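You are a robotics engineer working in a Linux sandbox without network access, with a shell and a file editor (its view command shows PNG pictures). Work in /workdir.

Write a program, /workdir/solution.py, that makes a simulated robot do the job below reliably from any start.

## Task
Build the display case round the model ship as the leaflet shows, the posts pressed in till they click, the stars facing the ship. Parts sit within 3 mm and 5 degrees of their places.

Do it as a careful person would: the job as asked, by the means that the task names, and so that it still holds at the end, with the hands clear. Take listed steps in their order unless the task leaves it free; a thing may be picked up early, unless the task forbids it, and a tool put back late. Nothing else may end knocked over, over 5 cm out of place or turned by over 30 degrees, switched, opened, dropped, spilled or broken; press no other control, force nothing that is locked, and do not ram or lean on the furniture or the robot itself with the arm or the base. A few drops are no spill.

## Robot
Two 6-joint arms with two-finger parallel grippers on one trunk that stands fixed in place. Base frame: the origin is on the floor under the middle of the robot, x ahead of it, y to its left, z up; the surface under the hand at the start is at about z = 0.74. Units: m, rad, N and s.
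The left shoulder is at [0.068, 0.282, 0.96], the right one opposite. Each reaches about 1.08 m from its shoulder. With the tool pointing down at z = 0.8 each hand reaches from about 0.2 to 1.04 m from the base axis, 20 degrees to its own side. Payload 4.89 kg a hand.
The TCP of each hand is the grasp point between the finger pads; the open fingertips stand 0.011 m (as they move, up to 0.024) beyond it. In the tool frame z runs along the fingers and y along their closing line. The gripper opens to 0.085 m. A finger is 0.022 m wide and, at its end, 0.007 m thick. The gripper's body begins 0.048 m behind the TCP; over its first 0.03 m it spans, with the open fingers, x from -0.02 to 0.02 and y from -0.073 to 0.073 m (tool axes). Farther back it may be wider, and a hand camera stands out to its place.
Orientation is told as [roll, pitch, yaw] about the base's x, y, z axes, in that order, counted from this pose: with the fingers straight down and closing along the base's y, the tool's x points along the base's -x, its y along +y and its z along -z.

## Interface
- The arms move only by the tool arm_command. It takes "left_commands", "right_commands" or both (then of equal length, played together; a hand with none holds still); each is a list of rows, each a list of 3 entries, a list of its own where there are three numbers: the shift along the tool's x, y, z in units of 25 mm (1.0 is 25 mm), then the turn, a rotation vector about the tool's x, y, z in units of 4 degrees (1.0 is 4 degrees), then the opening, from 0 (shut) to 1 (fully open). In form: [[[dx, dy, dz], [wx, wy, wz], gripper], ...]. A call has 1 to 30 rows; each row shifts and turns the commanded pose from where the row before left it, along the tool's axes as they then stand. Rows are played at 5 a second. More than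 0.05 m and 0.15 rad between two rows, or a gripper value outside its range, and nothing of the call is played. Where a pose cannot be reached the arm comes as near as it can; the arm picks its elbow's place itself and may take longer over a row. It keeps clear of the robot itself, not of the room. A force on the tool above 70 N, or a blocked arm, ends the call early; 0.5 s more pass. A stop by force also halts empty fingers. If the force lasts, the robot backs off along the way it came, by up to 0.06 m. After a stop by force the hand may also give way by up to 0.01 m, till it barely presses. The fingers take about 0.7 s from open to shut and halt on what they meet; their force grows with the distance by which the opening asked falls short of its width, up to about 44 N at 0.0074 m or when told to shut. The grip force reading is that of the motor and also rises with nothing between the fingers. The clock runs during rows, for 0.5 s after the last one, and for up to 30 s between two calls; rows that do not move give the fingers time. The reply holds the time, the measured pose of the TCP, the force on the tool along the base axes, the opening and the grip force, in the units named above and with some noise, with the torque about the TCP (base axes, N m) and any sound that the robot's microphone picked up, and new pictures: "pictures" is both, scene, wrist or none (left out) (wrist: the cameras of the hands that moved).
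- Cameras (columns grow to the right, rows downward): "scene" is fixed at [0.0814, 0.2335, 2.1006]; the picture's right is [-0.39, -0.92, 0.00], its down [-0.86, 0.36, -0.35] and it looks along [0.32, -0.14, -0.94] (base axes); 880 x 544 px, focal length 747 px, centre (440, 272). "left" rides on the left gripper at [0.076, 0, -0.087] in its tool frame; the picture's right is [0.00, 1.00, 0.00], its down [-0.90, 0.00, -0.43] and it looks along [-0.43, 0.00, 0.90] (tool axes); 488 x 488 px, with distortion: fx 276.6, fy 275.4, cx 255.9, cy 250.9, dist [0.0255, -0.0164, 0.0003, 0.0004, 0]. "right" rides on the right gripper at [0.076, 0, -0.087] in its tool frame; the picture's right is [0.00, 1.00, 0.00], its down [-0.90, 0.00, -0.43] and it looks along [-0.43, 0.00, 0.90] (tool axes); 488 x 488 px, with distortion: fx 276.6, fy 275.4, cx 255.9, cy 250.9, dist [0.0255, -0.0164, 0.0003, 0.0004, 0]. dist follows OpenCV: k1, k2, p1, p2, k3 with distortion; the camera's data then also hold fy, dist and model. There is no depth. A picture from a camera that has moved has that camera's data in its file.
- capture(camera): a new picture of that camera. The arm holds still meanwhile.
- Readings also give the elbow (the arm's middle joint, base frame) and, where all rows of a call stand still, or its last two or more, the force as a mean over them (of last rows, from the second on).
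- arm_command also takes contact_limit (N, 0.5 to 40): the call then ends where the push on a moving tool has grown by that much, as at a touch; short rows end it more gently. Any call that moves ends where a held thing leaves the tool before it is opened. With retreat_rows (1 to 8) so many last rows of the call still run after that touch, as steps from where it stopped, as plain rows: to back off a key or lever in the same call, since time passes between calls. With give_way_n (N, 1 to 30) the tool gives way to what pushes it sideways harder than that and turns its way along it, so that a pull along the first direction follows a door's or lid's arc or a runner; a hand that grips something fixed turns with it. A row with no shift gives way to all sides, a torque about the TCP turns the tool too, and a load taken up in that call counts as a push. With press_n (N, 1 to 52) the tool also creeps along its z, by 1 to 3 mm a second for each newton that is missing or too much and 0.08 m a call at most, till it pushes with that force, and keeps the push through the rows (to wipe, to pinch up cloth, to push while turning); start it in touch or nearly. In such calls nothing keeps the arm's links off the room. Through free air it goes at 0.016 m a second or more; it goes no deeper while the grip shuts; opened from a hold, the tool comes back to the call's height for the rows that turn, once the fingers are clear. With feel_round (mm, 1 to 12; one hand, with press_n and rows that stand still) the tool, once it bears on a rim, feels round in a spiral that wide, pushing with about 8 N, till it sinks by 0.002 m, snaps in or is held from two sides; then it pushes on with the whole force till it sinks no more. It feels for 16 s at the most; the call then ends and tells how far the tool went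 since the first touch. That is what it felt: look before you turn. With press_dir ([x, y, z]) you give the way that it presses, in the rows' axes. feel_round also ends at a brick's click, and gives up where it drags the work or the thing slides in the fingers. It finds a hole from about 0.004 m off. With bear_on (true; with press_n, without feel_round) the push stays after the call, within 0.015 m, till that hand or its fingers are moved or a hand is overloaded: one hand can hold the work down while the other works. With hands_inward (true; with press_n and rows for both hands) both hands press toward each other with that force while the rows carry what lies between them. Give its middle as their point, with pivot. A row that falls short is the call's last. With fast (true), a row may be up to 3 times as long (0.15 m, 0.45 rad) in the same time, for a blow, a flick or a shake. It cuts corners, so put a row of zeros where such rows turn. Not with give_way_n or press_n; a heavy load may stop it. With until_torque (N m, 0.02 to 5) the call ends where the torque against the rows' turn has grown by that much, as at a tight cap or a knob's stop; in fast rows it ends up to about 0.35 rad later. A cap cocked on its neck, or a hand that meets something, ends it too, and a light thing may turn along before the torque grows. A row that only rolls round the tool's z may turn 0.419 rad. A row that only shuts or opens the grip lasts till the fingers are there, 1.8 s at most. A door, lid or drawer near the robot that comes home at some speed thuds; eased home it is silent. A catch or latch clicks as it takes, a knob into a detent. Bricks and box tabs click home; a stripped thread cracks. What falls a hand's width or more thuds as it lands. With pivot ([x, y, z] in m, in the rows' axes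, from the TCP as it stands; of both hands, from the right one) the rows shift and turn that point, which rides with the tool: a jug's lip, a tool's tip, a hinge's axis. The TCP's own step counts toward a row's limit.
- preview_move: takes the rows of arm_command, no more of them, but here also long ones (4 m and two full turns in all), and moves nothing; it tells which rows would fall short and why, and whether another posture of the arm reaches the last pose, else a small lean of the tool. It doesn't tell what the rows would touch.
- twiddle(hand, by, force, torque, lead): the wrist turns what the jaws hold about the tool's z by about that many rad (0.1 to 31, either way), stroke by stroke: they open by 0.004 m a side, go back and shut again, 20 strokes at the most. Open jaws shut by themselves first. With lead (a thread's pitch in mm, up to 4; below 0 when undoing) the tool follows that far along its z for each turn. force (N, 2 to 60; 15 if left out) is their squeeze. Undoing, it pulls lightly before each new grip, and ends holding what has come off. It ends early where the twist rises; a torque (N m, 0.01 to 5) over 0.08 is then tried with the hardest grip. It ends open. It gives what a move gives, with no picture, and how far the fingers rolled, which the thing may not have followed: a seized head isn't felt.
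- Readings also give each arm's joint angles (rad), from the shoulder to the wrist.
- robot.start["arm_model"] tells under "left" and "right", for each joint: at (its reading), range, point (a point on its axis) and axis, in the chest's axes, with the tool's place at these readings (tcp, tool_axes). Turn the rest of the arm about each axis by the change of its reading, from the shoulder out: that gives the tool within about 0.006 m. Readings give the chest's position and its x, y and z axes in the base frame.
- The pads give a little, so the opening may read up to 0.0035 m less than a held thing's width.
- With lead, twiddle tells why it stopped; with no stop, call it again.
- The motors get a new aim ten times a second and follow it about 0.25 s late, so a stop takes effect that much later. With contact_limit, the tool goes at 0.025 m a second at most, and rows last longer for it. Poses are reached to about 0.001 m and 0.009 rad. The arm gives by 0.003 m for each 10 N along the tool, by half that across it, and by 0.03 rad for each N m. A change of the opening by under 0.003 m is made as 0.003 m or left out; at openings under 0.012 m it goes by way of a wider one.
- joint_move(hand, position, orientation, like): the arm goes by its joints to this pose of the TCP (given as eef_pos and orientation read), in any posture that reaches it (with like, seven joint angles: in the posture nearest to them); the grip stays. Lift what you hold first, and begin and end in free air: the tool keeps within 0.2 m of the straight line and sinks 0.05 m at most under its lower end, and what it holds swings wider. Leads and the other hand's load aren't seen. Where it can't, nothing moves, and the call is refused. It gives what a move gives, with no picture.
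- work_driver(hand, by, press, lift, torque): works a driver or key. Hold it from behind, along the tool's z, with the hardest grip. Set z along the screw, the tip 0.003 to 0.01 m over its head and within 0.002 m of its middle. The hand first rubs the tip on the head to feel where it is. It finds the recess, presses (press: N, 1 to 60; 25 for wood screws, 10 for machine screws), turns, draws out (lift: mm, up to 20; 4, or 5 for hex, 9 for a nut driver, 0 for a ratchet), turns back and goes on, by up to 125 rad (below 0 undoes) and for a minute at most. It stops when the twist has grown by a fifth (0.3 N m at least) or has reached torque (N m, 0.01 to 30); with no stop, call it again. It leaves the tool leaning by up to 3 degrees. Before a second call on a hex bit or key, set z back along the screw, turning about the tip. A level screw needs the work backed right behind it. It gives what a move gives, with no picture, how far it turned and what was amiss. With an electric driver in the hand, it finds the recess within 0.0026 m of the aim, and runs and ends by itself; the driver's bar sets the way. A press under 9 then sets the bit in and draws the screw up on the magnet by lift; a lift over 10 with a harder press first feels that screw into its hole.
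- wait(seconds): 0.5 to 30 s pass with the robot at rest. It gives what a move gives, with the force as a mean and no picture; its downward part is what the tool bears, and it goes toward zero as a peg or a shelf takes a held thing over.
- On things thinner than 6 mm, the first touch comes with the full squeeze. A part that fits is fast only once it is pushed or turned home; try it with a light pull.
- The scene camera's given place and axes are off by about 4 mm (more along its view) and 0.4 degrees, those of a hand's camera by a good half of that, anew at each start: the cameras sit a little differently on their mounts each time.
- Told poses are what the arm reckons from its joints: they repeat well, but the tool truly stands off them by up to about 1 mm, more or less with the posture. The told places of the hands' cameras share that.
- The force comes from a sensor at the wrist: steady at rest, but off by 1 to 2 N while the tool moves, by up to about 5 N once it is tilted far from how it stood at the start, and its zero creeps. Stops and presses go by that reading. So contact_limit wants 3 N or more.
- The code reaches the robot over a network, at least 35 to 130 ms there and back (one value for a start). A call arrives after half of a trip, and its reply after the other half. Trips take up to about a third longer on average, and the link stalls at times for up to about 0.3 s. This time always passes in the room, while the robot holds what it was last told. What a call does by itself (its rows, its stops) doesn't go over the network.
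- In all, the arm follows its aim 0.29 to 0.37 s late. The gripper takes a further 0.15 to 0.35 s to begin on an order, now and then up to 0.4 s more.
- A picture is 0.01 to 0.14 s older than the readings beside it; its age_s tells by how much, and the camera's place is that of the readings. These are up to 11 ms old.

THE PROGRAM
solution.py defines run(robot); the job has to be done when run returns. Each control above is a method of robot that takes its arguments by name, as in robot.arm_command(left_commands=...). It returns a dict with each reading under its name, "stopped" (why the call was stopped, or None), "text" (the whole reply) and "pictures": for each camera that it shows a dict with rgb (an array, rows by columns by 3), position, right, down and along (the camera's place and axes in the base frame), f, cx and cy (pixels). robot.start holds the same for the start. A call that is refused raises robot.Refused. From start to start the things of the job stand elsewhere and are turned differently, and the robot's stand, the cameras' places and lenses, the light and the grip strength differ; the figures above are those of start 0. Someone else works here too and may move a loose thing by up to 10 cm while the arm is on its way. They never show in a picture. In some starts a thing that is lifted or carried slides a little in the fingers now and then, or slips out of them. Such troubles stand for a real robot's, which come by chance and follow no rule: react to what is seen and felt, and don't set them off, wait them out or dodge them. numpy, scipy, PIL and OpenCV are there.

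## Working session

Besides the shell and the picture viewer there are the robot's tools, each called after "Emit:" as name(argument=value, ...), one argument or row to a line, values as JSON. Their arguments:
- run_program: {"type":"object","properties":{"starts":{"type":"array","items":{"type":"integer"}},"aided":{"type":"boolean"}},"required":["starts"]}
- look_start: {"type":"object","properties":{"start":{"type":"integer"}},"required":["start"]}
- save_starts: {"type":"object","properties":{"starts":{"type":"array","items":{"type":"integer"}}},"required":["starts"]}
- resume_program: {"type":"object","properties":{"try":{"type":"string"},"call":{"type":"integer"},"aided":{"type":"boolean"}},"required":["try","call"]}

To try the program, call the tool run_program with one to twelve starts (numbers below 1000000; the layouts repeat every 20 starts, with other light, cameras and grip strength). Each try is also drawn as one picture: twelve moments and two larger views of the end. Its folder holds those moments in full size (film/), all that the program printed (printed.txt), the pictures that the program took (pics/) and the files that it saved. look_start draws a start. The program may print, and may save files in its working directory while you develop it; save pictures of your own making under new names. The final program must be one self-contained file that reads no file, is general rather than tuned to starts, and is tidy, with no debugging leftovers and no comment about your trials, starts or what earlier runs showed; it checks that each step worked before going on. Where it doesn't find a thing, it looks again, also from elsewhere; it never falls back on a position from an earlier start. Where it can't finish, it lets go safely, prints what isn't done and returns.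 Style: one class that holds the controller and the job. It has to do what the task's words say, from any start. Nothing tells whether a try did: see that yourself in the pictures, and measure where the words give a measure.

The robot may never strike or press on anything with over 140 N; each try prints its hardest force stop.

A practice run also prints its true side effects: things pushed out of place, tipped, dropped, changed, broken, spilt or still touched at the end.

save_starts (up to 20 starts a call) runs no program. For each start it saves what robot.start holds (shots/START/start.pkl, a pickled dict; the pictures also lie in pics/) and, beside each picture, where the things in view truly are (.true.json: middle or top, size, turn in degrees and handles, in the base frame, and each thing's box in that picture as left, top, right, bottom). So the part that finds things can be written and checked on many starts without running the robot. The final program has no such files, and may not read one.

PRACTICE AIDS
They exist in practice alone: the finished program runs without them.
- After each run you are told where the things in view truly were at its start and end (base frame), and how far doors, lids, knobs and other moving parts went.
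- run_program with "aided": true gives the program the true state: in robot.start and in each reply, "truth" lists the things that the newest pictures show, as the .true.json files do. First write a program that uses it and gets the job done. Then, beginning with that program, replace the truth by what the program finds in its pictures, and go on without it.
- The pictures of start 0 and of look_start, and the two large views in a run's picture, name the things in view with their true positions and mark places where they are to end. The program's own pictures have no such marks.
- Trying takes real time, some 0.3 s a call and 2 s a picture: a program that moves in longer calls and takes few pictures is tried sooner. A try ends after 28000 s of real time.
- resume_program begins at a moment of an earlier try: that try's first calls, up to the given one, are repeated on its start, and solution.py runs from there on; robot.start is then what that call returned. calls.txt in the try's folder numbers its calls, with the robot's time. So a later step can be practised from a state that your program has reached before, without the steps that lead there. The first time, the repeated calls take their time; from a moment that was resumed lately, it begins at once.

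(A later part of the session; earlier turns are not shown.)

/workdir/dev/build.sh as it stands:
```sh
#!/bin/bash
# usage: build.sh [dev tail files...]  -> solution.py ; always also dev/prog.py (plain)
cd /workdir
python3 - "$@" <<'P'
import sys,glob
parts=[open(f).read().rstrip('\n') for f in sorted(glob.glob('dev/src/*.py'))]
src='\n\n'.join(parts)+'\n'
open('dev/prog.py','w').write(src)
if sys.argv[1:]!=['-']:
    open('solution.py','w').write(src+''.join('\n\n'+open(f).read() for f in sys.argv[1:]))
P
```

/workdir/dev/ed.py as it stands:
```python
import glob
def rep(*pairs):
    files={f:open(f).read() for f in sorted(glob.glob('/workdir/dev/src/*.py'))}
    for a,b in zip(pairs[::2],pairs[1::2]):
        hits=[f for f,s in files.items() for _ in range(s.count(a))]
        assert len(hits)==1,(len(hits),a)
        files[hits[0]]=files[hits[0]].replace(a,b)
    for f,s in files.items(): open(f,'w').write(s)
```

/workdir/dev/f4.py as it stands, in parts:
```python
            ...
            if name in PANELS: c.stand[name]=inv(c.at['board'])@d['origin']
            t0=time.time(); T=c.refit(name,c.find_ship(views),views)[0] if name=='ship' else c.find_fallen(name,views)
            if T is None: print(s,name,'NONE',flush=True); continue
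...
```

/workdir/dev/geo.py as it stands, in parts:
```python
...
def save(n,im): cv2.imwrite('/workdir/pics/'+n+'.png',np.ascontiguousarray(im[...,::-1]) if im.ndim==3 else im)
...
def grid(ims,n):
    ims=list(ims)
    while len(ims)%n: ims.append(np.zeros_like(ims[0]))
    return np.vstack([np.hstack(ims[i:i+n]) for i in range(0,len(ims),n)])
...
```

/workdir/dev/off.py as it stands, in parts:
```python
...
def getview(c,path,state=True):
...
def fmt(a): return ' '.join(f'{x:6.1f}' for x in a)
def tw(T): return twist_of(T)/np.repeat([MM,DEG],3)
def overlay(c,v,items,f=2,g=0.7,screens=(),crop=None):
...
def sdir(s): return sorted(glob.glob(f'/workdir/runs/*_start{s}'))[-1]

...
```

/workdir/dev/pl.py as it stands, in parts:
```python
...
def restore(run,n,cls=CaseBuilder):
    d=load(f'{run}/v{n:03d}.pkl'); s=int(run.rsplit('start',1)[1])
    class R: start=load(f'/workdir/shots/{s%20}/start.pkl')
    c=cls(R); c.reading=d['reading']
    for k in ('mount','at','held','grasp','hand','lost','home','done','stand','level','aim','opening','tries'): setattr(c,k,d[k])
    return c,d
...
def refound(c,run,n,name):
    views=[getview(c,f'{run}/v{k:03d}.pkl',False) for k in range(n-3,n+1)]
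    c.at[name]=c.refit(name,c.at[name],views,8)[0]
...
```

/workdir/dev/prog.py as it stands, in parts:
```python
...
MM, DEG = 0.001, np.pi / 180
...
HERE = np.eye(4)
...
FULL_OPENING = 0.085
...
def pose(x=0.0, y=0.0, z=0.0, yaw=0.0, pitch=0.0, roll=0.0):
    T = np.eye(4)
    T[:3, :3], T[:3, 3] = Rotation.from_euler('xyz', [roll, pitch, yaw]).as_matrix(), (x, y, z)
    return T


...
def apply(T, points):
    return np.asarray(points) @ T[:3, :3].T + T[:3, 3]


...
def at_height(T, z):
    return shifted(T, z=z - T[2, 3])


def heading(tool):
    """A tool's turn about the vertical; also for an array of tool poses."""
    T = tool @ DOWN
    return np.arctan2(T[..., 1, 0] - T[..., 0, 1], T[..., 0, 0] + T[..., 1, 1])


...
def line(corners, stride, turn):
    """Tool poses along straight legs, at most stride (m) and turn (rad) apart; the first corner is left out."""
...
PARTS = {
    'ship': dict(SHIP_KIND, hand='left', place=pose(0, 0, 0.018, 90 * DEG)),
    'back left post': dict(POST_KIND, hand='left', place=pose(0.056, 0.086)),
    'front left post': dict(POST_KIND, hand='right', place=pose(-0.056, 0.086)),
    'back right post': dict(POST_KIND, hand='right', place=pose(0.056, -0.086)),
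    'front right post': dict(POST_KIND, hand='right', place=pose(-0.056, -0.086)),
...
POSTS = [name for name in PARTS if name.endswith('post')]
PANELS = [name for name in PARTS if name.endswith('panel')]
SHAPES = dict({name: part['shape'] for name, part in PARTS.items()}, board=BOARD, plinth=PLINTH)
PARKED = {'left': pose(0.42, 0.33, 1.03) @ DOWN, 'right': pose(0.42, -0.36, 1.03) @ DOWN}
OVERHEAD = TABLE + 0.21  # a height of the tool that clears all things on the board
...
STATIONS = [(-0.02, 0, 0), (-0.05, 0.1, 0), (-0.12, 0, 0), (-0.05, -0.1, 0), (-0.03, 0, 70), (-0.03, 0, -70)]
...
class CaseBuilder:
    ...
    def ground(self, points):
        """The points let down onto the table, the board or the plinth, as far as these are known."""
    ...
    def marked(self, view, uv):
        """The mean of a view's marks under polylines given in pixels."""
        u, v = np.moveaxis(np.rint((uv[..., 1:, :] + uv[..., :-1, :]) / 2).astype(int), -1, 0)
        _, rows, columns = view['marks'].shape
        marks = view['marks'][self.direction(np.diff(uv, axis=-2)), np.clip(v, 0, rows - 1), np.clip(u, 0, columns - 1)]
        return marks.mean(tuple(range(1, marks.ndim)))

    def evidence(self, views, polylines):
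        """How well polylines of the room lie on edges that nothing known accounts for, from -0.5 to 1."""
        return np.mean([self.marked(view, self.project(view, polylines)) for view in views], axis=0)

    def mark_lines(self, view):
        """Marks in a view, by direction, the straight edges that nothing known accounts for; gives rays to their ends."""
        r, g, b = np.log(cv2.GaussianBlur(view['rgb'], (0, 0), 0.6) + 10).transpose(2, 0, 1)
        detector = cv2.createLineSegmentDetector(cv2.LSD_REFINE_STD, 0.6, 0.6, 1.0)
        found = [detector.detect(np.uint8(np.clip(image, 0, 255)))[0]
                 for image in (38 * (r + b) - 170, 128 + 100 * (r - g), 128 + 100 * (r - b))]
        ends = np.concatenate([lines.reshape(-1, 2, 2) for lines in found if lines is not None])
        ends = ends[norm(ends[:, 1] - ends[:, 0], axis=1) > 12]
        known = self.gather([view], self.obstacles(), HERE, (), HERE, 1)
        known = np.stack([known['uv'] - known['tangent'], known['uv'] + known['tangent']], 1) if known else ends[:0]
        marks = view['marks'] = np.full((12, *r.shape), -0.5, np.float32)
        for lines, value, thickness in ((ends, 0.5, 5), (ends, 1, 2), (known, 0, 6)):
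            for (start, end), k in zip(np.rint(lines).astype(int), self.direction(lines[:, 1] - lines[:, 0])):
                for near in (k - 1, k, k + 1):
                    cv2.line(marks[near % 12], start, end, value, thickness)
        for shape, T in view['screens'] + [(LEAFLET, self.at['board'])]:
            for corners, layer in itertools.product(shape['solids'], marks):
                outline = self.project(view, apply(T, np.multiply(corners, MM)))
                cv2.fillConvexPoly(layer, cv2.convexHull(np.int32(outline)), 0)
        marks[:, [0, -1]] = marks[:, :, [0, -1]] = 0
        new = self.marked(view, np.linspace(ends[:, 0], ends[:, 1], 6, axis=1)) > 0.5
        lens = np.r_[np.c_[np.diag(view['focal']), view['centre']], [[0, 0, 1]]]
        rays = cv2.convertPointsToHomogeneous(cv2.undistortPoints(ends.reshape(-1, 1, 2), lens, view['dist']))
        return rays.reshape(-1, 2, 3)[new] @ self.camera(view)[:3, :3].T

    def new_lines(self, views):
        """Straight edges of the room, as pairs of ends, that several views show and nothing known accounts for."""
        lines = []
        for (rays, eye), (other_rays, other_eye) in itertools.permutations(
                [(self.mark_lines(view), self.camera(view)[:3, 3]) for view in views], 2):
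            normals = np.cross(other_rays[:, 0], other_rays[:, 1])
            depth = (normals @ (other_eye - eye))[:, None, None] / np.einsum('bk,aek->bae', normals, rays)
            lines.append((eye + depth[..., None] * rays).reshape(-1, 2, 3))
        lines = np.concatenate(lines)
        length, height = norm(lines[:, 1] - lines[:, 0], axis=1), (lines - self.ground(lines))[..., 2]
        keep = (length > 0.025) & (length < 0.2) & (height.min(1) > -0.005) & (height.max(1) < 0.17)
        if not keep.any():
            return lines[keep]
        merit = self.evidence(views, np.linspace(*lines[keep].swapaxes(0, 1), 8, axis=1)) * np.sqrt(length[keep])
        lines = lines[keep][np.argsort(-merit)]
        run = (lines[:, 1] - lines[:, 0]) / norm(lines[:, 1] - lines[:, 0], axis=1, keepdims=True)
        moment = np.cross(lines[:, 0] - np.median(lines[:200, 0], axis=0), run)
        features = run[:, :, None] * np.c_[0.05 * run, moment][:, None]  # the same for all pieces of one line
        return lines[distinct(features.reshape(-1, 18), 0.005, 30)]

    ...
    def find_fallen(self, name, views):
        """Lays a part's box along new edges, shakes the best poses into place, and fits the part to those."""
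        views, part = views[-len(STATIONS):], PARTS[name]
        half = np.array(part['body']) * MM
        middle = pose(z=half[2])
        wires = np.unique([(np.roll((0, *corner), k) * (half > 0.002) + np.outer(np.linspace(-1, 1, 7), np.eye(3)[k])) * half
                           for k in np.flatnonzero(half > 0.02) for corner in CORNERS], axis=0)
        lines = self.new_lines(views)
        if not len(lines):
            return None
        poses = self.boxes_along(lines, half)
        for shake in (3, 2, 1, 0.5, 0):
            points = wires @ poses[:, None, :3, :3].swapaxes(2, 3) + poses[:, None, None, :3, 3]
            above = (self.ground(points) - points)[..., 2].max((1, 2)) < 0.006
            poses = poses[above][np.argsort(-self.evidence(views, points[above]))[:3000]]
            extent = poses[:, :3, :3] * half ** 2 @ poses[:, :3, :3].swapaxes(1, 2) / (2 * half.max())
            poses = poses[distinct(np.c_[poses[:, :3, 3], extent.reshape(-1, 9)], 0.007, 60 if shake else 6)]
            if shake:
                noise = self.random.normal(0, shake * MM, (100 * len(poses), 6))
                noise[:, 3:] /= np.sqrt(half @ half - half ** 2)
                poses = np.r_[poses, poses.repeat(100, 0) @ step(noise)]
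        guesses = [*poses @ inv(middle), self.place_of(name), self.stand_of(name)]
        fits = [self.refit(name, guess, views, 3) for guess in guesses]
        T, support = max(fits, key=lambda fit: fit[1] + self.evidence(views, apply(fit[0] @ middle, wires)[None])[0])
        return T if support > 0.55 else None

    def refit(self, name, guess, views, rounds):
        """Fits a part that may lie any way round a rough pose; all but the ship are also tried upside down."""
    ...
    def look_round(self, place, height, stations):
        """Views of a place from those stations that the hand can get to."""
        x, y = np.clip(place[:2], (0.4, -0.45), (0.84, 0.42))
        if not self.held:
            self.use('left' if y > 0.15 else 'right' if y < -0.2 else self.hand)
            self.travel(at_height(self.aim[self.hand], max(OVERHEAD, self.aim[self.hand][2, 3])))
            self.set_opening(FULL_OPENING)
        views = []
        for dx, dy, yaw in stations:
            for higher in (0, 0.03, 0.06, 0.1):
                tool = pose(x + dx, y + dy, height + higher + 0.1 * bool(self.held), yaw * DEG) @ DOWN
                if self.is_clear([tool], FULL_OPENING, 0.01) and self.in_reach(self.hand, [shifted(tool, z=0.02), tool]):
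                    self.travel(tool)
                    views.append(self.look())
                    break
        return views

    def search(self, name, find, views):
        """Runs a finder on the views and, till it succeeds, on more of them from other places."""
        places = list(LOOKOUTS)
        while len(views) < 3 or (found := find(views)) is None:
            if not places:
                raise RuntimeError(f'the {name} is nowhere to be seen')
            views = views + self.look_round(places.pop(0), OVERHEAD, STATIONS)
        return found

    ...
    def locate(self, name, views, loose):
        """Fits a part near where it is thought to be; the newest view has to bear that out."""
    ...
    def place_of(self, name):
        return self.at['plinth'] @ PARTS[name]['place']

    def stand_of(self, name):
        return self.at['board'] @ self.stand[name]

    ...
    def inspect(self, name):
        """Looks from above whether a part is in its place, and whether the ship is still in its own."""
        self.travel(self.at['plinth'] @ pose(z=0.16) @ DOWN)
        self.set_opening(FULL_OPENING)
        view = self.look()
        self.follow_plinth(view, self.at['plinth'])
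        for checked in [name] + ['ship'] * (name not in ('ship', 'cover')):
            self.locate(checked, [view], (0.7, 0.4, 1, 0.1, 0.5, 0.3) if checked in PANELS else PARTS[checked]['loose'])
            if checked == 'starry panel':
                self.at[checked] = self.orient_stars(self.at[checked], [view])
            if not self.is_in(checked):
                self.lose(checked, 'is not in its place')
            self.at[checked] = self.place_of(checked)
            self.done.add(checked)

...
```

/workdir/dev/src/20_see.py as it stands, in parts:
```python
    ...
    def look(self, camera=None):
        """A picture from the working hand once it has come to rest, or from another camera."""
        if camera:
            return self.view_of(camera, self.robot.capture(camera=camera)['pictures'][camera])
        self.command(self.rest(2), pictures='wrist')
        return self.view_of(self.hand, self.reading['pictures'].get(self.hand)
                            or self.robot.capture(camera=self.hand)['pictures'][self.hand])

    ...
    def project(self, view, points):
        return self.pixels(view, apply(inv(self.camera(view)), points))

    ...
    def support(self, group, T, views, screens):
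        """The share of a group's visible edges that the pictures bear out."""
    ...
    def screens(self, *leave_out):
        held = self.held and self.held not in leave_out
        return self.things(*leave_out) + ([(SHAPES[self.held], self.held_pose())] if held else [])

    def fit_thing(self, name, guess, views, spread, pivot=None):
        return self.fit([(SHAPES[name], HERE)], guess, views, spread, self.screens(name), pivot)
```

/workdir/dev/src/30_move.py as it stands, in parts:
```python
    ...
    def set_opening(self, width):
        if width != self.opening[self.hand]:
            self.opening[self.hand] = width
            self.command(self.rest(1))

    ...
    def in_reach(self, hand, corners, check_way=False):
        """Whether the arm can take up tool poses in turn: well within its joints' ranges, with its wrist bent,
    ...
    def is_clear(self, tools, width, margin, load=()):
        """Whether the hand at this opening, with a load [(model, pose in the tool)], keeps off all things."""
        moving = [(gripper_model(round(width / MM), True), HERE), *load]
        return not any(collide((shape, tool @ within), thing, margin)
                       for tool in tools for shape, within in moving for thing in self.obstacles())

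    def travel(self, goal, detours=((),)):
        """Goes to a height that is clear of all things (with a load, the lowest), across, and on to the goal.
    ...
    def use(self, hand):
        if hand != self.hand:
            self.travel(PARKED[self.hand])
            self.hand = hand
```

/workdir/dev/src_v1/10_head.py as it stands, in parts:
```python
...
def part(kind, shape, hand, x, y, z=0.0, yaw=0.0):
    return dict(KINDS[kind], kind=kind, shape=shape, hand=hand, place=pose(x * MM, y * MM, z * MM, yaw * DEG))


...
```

```bash
cd /workdir/runs; dmesg 2>/dev/null | tail -3; for r in $(ls -d 0* ); do f=$r/log.txt; [ -f $f ] && grep -B3 -H "slipped out" $f | grep -E "heard|fetched" | cut -c1-230 | sed 's/log.txt//'; done | grep -v "^016" | head -70
```

```text
012_start62/- 361.7 c189 v38 fetched starry panel w [2.8] F 28.7 lean [-0.4 0.1] yaw [-89.9] err [0.2 0.1 0.1] yaw 0.1 tilt 0.1/0
012_start62/- 363.4 c190 v38   heard None stopped in row 5 (left hand): the held thing left the tool; the commanded pose is now the measured one tcp [801.6 208.8 981.4]
012_start65/- 109.6 c46 v17 fetched ship w [16.0] F 44.0 lean [6.5 -5.0] yaw [55.4] err [-0.9 -0.7 -2.2] yaw -0.6 tilt 0.5/0
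012_start65/- 112.6 c47 v17   heard None stopped in row 11 (left hand): the held thing left the tool; the commanded pose is now the measured one tcp [617.4 406.4 822.7]
012_start65/- 515.8 c267 v49 fetched cover w [22.1] F 44.0 lean [0.1 -0.5] yaw [0.1] err [-0.5 -0.6 0.4] yaw 0.1 tilt 0.4/0
012_start65/- 517.2 c268 v49   heard None stopped in row 4 (right hand): the held thing left the tool; the commanded pose is now the measured one tcp [777.6 -249.7 926.2]
012_start70/- 102.7 c47 v17 fetched ship w [15.8] F 38.7 lean [-0.1 -0.1] yaw [-19.4] err [0.1 -0.5 -0.6] yaw -0.4 tilt 0.1/0
012_start70/- 105.0 c48 v17   heard None stopped in row 8 (left hand): the held thing left the tool; the commanded pose is now the measured one tcp [579.5 358.5 810.0]
013_start102/-  97.8 c45 v17 fetched ship w [16.0] F 37.7 lean [-0.1 -0.1] yaw [-20.7] err [0.9 -0.3 -0.7] yaw 0.3 tilt 0.1/0
013_start102/- 101.5 c46 v17   heard None stopped in row 15 (left hand): the held thing left the tool; the commanded pose is now the measured one tcp [672.4 4.3 862.4]
013_start106/- 100.1 c47 v17   heard None stopped in row 4 (left hand): the held thing left the tool; the commanded pose is now the measured one tcp [634.7 307.5 809.8]
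013_start109/- 304.7 c165 v29 fetched front right post w [16.1] F 44.7 lean [0.2 0.0] yaw [0.9] err [-0.1 0.5 0.9] yaw -0.1 tilt 0.2/0
013_start109/- 307.4 c166 v29   heard None stopped in row 11 (right hand): the held thing left the tool; the commanded pose is now the measured one tcp [717.5 -86.1 889.4]
014_start126/- 100.5 c47 v17 fetched ship w [16.1] F 30.7 lean [-0.0 -0.1] yaw [-28.0] err [0.3 -0.0 -1.3] yaw -0.0 tilt 0.0/0
014_start126/- 102.3 c48 v17   heard None stopped in row 6 (left hand): the held thing left the tool; the commanded pose is now the measured one tcp [620.7 234.5 807.9]
014_start127/- 107.0 c50 v18   heard None stopped in row 4 (left hand): the held thing left the tool; the commanded pose is now the measured one tcp [628.0 99.2 805.4]
015_start102/-  97.9 c47 v17   heard None stopped in row 4 (left hand): the held thing left the tool; the commanded pose is now the measured one tcp [520.5 19.5 802.5]
015_start62/- 347.1 c179 v35 fetched front right post w [16.0] F 33.7 right lean [0.6 0.0] yaw 0 hold [-0.0 -0.0 81.5] err [0.1 0.4 0.1] yaw 0.1 tilt 0.6/0
015_start62/- 350.0 c180 v35   heard None stopped in row 10 (right hand): the held thing left the tool; the commanded pose is now the measured one tcp [662.6 -98.4 904.2]
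015_start65/-  99.5 c47 v17 fetched ship w [16.0] F 44.3 left lean [7.0 -4.7] yaw 55 hold [3.2 -0.0 38.8] err [-0.2 -0.5 -1.5] yaw 0.4 tilt 0.4/0
015_start65/- 102.2 c48 v17   heard None stopped in row 7 (left hand): the held thing left the tool; the commanded pose is now the measured one tcp [730.1 426.3 823.0]
017_start203/- 290.4 c152 v29 fetched front right post w [15.8] F 36.9 right lean [-0.1 -0.0] yaw 0 hold [-0.5 -0.0 81.7] 
017_start203/- 293.3 c153 v29   heard None stopped in row 12 (right hand): the held thing left the tool; the commanded pose is now the measured one tcp [567.4 -85.4 906.6]
017_start208/- 234.1 c116 v26 fetched back right post w [16.0] F 39.1 right lean [-0.2 -0.2] yaw 1 hold [0.1 -0.0 81.3] 
017_start208/- 236.4 c117 v26   heard None stopped in row 7 (right hand): the held thing left the tool; the commanded pose is now the measured one tcp [664.2 -172.0 909.3]
017_start208/- 375.1 c189 v40 fetched front right post w [16.0] F 39.0 right lean [-0.1 0.1] yaw 0 hold [0.2 -0.0 81.0] 
017_start208/- 378.0 c190 v40   heard None stopped in row 12 (right hand): the held thing left the tool; the commanded pose is now the measured one tcp [615.9 -85.0 908.2]
017_start210/-  95.1 c47 v17 fetched ship w [16.1] F 30.7 left lean [0.1 0.4] yaw -19 hold [0.3 0.0 38.3] 
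017_start210/-  97.1 c48 v17   heard None stopped in row 7 (left hand): the held thing left the tool; the commanded pose is now the measured one tcp [582.0 388.7 808.2]
017_start210/- 447.3 c241 v47 fetched right panel w [3.2] F 26.1 left lean [-0.3 0.0] yaw -91 hold [0.0 0.0 75.5] 
017_start210/- 449.1 c242 v47   heard None stopped in row 5 (left hand): the held thing left the tool; the commanded pose is now the measured one tcp [752.3 226.0 970.5]
017_start217/- 522.8 c277 v44 fetched cover w [21.9] F 35.5 right lean [-0.1 -0.3] yaw -0 hold [0.4 -0.0 31.4] 
017_start217/- 524.6 c278 v44   heard None stopped in row 5 (right hand): the held thing left the tool; the commanded pose is now the measured one tcp [675.3 -241.2 932.0]
017_start219/-  96.9 c44 v17   heard None stopped in row 4 (left hand): the held thing left the tool; the commanded pose is now the measured one tcp [692.7 436.9 805.3]
```

```bash
cd /workdir/dev; cat > t1.py <<'E'
from pl import *
run=sdir(169); c,d=restore(run,57); name='right panel'; refound(c,run,57,name)
start=c.aim[c.hand]; print(c.hand,np.round(start[:3,3],3),heading(start)/DEG,c.reading[c.hand+'_joint angles'],c.lost[name][:3,3])
for goal in (PARKED[c.hand],at_height(start,OVERHEAD)):
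  for z in np.arange(0.82,1.1,0.04):
    across=[at_height(start,z),at_height(goal,z)]
    print(round(z,2),c.is_clear(line(across,.016,.1),c.opening[c.hand],.01),c.in_reach(c.hand,[*across,goal],True),c.in_reach(c.hand,[*across,goal],False),c.in_reach(c.hand,across[:1],True))
run=sdir(176); name='right panel'; c,d=restore(run,52); T=c.stand_of(name); print(c.stand[name][:3,3], c.lost[name][:3,3], {k:np.round(v[:3,3],3) for k,v in c.at.items() if 'panel' in k})
E
OMP_NUM_THREADS=1 python3 t1.py; grep -E "fetch right|locate right|fetched right" ../runs/018_start176/log.txt | head
```

```text
left [ 0.77  -0.126  0.893] 100.0 [0.506, 1.189, 0.0, 0.339, 1.525, 1.571, 2.257] [0.76295488 0.02347244 0.91226893]
0.82 False True True True
0.86 False True True True
0.9 True True True True
0.94 True False False False
0.98 True False False False
1.02 True False False False
1.06 True False False False
1.1 True False False False
0.82 False False False True
0.86 False False False True
0.9 True False False True
0.94 True False False False
0.98 True False False False
1.02 True False False False
1.06 True False False False
1.1 True False False False
[-0.075  0.225  0.   ] [0.61422014 0.1801205  0.91568805] {'left panel': array([0.653, 0.225, 0.75 ]), 'front panel': array([0.703, 0.225, 0.75 ]), 'starry panel': array([ 0.729, -0.001,  0.774])}
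 430.7 c215 v45 == fetch right panel
 438.5 c218 v46 locate right panel q 0.80 moved [0.0 0.0 -0.2 0.2 -0.5 -0.2] err [0.1 0.0 -0.7] yaw -0.3 tilt 0.5/0
 446.7 c223 v46 fetched right panel w [2.9] F 32.1 left lean [-0.0 -0.4] yaw -90 hold [0.0 0.1 76.3] err [0.3 -0.1 -1.4] yaw -0.2 tilt 0.4/0
 575.4 c273 v68 == fetch right panel
 705.4 c319 v89 == fetch right panel
 835.2 c365 v110 == fetch right panel
 855.6 c369 v111 locate right panel q 0.28 moved [0.0 0.0 0.0 0.0 0.0 0.0] err [-0.0 249.4 -4.8] yaw 0.5 tilt 88.8/0
 909.3 c390 v120 == fetch right panel
 926.2 c393 v121 locate right panel q 0.25 moved [0.0 0.0 0.0 -0.0 -0.0 0.0] err [143.5 266.8 -18.2] yaw -1.1 tilt 40.8/0
1049.9 c440 v142 == fetch right panel
```

```bash
cd /workdir/dev; cat > t1.py <<'E'
from pl import *
run=sdir(176); name='right panel'; c,d=restore(run,52); T=c.stand_of(name)@pose(y=.013)
views=[getview(c,f'{run}/v{j:03d}.pkl',False) for j in range(47,53)]
L=c.new_lines(views)
for y in (-.013,-.006,0,.006):
    U,q=c.refit(name,T@pose(y=y),views,3); print(y,fmt(tw(inv(T)@U)),q)
print([round(c.support([(SHAPES[name],HERE)],T,[v],c.screens(name)),2) for v in views])
for l in L[:12]: print(fmt(apply(inv(c.at['board']),l).ravel()/MM))
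save('a',grid([overlay(c,v,[(SHAPES[name],T)],crop=(500,400),screens=c.screens(name)) for v in views],3))
E
OMP_NUM_THREADS=1 python3 t1.py
```

```text
-0.013   -0.3  -12.1    0.2   -0.2    0.1   -0.1 0.5513419145404292
-0.006   -0.1   -6.6   90.2 -179.9    0.0    0.8 0.6211672351980976
0   -0.1    0.1   90.2 -179.9   -0.1   -0.2 0.784504671652996
0.006   -0.1    0.1   90.2 -179.9   -0.1   -0.2 0.784508008059827
[np.float64(0.88), np.float64(0.78), np.float64(0.8), np.float64(0.7), np.float64(0.69), np.float64(0.65)]
 -82.9  -49.9    1.2  -82.7   76.3   -0.4
-155.7   -3.2   -4.7 -154.2  178.5   -7.3
 -81.2    0.7   -3.7  -82.5   88.1   -1.0
-155.2  220.4    5.1 -155.5  357.9   -7.4
 -90.0  178.2   -0.4  -97.7  264.1   12.4
 -93.4  174.8    9.6  -92.8  273.9   -2.2
-155.2  220.2    6.4 -155.4  361.1  -12.7
 -80.7   -1.5   -3.0  -84.0   87.5    7.8
-154.7    4.3    3.8 -154.3  178.4   -7.8
-155.2  220.7    3.1 -155.7  349.2    6.8
 -88.5  179.7   -4.8  -92.8  273.9   -2.3
-155.0  222.5   -8.8 -155.7  349.2    6.7
```

View /workdir/pics/a.png

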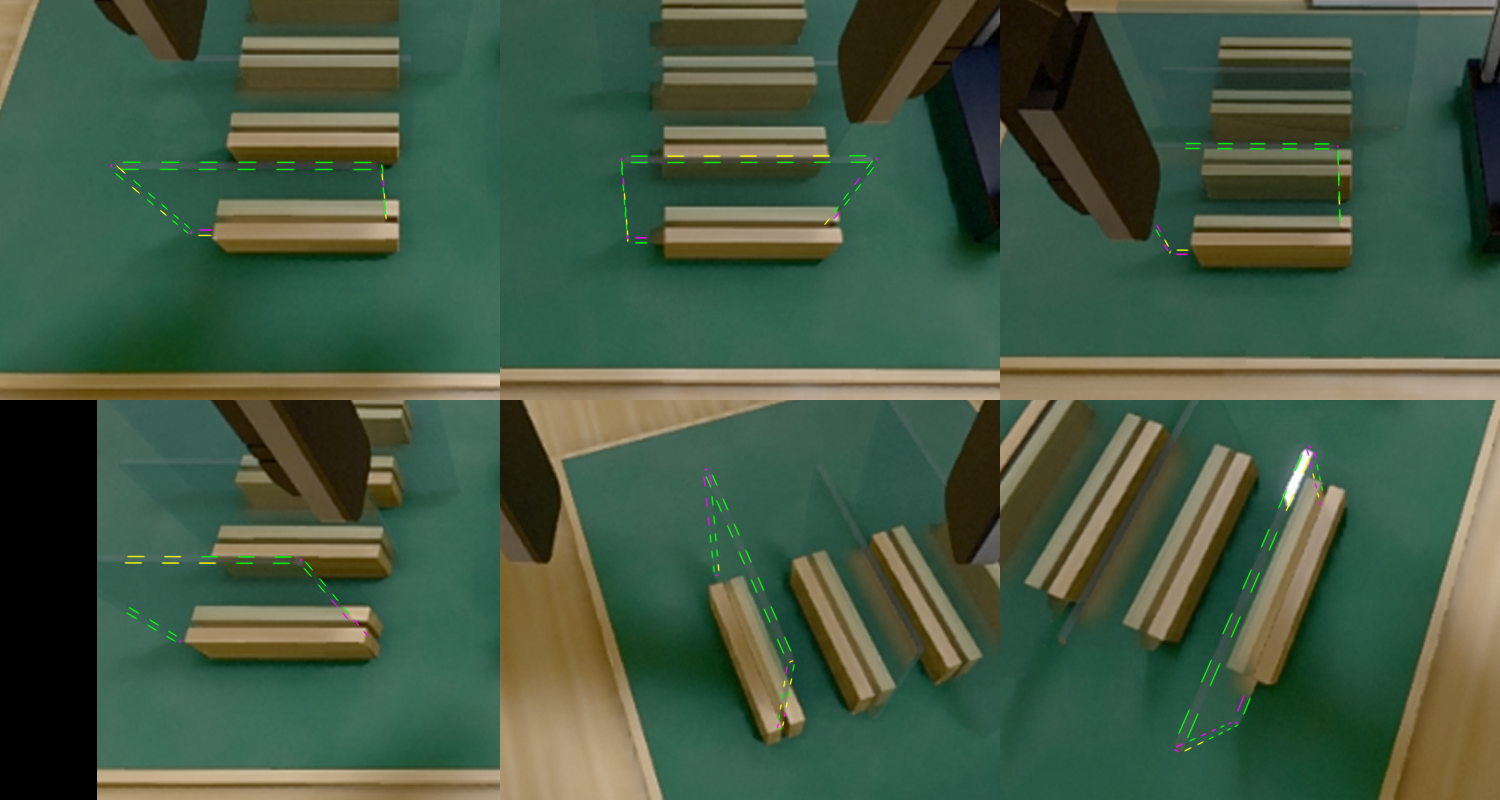

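```bash
cd /workdir/dev; cat > e4.py <<'E'
from ed import rep
rep(
"""        guesses = [*poses @ inv(middle), self.place_of(name), self.stand_of(name)]
""","""        guesses = [*poses @ inv(middle), self.place_of(name)]
        guesses += [self.fit_thing(name, self.stand_of(name) @ pose(y=y), views, np.multiply(part['loose'], 4))[0]
                    for y in (-0.016, 0, 0.016)]
""",
"""Lays a part's box along new edges, shakes the best poses into place, and fits the part to those.\"\"\"
""","""Lays a part's box along new edges and shakes the best poses into place; then fits the part to those,
        to its place and to its stand.\"\"\"
""",
"""        return np.mean([self.marked(view, self.project(view, polylines)) for view in views], axis=0)
""","""        return np.concatenate([np.mean([self.marked(view, self.project(view, some)) for view in views], axis=0)
                               for some in np.array_split(polylines, 1 + len(polylines) // 2000)])
""",
"return marks.mean(tuple(range(1, marks.ndim)))","return marks.mean(tuple(range(1, marks.ndim))) / 2",
"np.full((12, *r.shape), -0.5, np.float32)","np.full((12, *r.shape), -1, np.int8)",
"((ends, 0.5, 5), (ends, 1, 2), (known, 0, 6))","((ends, 1, 5), (ends, 2, 2), (known, 0, 6))",
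"views = views + self.look_round(places.pop(0), OVERHEAD, STATIONS)","views = views[-18:] + self.look_round(places.pop(0), OVERHEAD, STATIONS)",
"""            self.use('left' if y > 0.15 else 'right' if y < -0.2 else self.hand)
            self.travel(at_height(self.aim[self.hand], max(OVERHEAD, self.aim[self.hand][2, 3])))
            self.set_opening(FULL_OPENING)
""","""            self.use('left' if y > 0.1 else 'right' if y < -0.1 else self.hand)
""",
"""                    self.travel(tool)
                    views.append(self.look())
                    break
""","""                    self.travel(tool)
                    self.set_opening(0.0 if self.held else FULL_OPENING)
                    views.append(self.look())
                    break
""",
"""            self.locate(checked, [view], (0.7, 0.4, 1, 0.1, 0.5, 0.3) if checked in PANELS else PARTS[checked]['loose'])
""","""            spread = (0.7, 0.4, 1, 0.1, 0.5, 0.3) if checked in PANELS else np.multiply(PARTS[checked]['loose'], 0.5)
            self.locate(checked, [view], spread)
""",
"""            lines.append((eye + depth[..., None] * rays).reshape(-1, 2, 3))
        lines = np.concatenate(lines)
        length, height = norm(lines[:, 1] - lines[:, 0], axis=1), (lines - self.ground(lines))[..., 2]
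        keep = (length > 0.025) & (length < 0.2) & (height.min(1) > -0.005) & (height.max(1) < 0.17)
        if not keep.any():
            return lines[keep]
        merit = self.evidence(views, np.linspace(*lines[keep].swapaxes(0, 1), 8, axis=1)) * np.sqrt(length[keep])
        lines = lines[keep][np.argsort(-merit)]
""","""            ends = (eye + depth[..., None] * rays).reshape(-1, 2, 3)
            length, height = norm(ends[:, 1] - ends[:, 0], axis=1), (ends - self.ground(ends))[..., 2]
            keep = (length > 0.025) & (length < 0.2) & (height.min(1) > -0.005) & (height.max(1) < 0.17)
            lines += list(ends[keep])
            merit += list(self.evidence(views, np.linspace(*ends[keep].swapaxes(0, 1), 8, axis=1)) * length[keep] ** 0.5)
        if not lines:
            return lines
        lines = np.array(lines)[np.argsort(merit)[::-1][:20000]]
""",
"""        lines = []
        for (rays""","""        lines, merit = [], []
        for (rays""",
)
E
python3 e4.py; ./build.sh -; cat > t1.py <<'E'
from pl import *
import resource
mem=lambda:resource.getrusage(resource.RUSAGE_SELF).ru_maxrss//1024
for s,n,name in ((176,52,'right panel'),(162,148,'starry panel'),(143,54,'front left post')):
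    run=sdir(s); c,d=restore(run,n)
    views=[getview(c,f'{run}/v{j:03d}.pkl',False) for j in range(n-5,n+1)]
    print(mem()); c.at.pop(name,None); t0=time.time(); L=c.new_lines(views); print(len(L),mem(),time.time()-t0); t0=time.time()
    T=c.find_fallen(name,views); print(fmt(tw(inv(c.at['board'])@T)),mem(),time.time()-t0)
E
OMP_NUM_THREADS=1 python3 t1.py
```

```text
142
30 217 2.5119404792785645
 -75.1  238.1   90.2 -179.9   -0.1   -0.2 358 7.381351947784424
358
30 358 2.341616153717041
 158.9  185.0   -2.6   -0.0  -69.4   -0.1 389 8.306713819503784
389
30 389 1.6988263130187988
 -93.8 -146.7   20.7  -77.6  -73.7  -67.7 397 7.4392969608306885
```

```bash
cd /workdir/dev; cat > e5.py <<'E'
from ed import rep
rep(
"def boxes_along(self, lines, half, count=60000):","def boxes_along(self, lines, half, count=10000):",
"""        poses = self.boxes_along(lines, half)
        for shake in (3, 2, 1, 0.5, 0):
            points = wires @ poses[:, None, :3, :3].swapaxes(2, 3) + poses[:, None, None, :3, 3]
            above = (self.ground(points) - points)[..., 2].max((1, 2)) < 0.006
            poses = poses[above][np.argsort(-self.evidence(views, points[above]))[:3000]]
""","""        poses = np.concatenate([self.ranked(self.boxes_along(lines, half), wires, views)[:500] for _ in range(6)])
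        for shake in (3, 2, 1, 0.5, 0):
            poses = self.ranked(poses, wires, views)[:3000]
""",
"""    def find_fallen(self, name, views):
""","""    def ranked(self, poses, wires, views):
        \"\"\"The poses that keep some polylines above the ground, those with the most evidence first.\"\"\"
        points = wires @ poses[:, None, :3, :3].swapaxes(2, 3) + poses[:, None, None, :3, 3]
        above = (self.ground(points) - points)[..., 2].max((1, 2)) < 0.006
        return poses[above][np.argsort(-self.evidence(views, points[above]))]

    def find_fallen(self, name, views):
""",
"""        return np.concatenate([np.mean([self.marked(view, self.project(view, some)) for view in views], axis=0)
                               for some in np.array_split(polylines, 1 + len(polylines) // 2000)])
""","""        return np.mean([self.marked(view, self.project(view, polylines)) for view in views], axis=0)
""",
"except (RuntimeError, self.robot.Refused) as trouble:","except (RuntimeError, ValueError, self.robot.Refused) as trouble:",
)
E
python3 e5.py; ./build.sh -; OMP_NUM_THREADS=1 python3 t1.py; sed -i 's/c.refit(name,c.find_ship(views),views)\[0\]/c.refit(name,c.find_ship(views),views,6)[0]/' f4.py
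(OMP_NUM_THREADS=1 python3 f4.py '013_*' > m0.txt 2>&1 & OMP_NUM_THREADS=1 python3 f4.py '014_*' > m1.txt 2>&1 &) ; sleep 500; cat m0.txt m1.txt | wc -l; grep -hE "<<<|NONE|Error" m0.txt m1.txt
```

```text
142
30 211 2.103828191757202
 -75.1  238.1   90.2 -179.9   -0.1   -0.2 216 6.942168712615967
216
30 227 2.6556732654571533
  74.6  185.1   29.2    0.2  110.6    0.0 227 8.073039770126343
227
30 227 1.7844913005828857
 -93.5 -146.6   20.7  -76.8  -75.1  -69.0 227 7.543017864227295
70
100 cover NONE
113 front panel       6  7.6s q 0.66 err 110   <<<<
118 right panel NONE
118 cover             6  8.7s q 0.64 err 7   <<<<
126 front left post   6  7.8s q 0.62 err 5   <<<<
127 ship              6  2.2s q 0.93 err 5   <<<<
129 back left post    6  7.2s q 0.79 err 6   <<<<
133 back right post   6  8.4s q 0.57 err 10   <<<<
134 front left post   6  7.8s q 0.64 err 10   <<<<
```

```bash
cd /workdir/dev; cat > w_planC.py <<'E'
def make_plan(rng):
    plan = {n: rng.uniform(0.15, 1.0) for n in rng.permutation(POSTS)[:2]}
    plan['cover'] = rng.uniform(0.25, 1.0)
    return plan, None
E
./build.sh dev/w_log.py dev/w_drop.py dev/w_planC.py; rm -f ../runs/018_start1{61,66,67,70,73,74}/v*.pkl
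```

```text
(no output)
```

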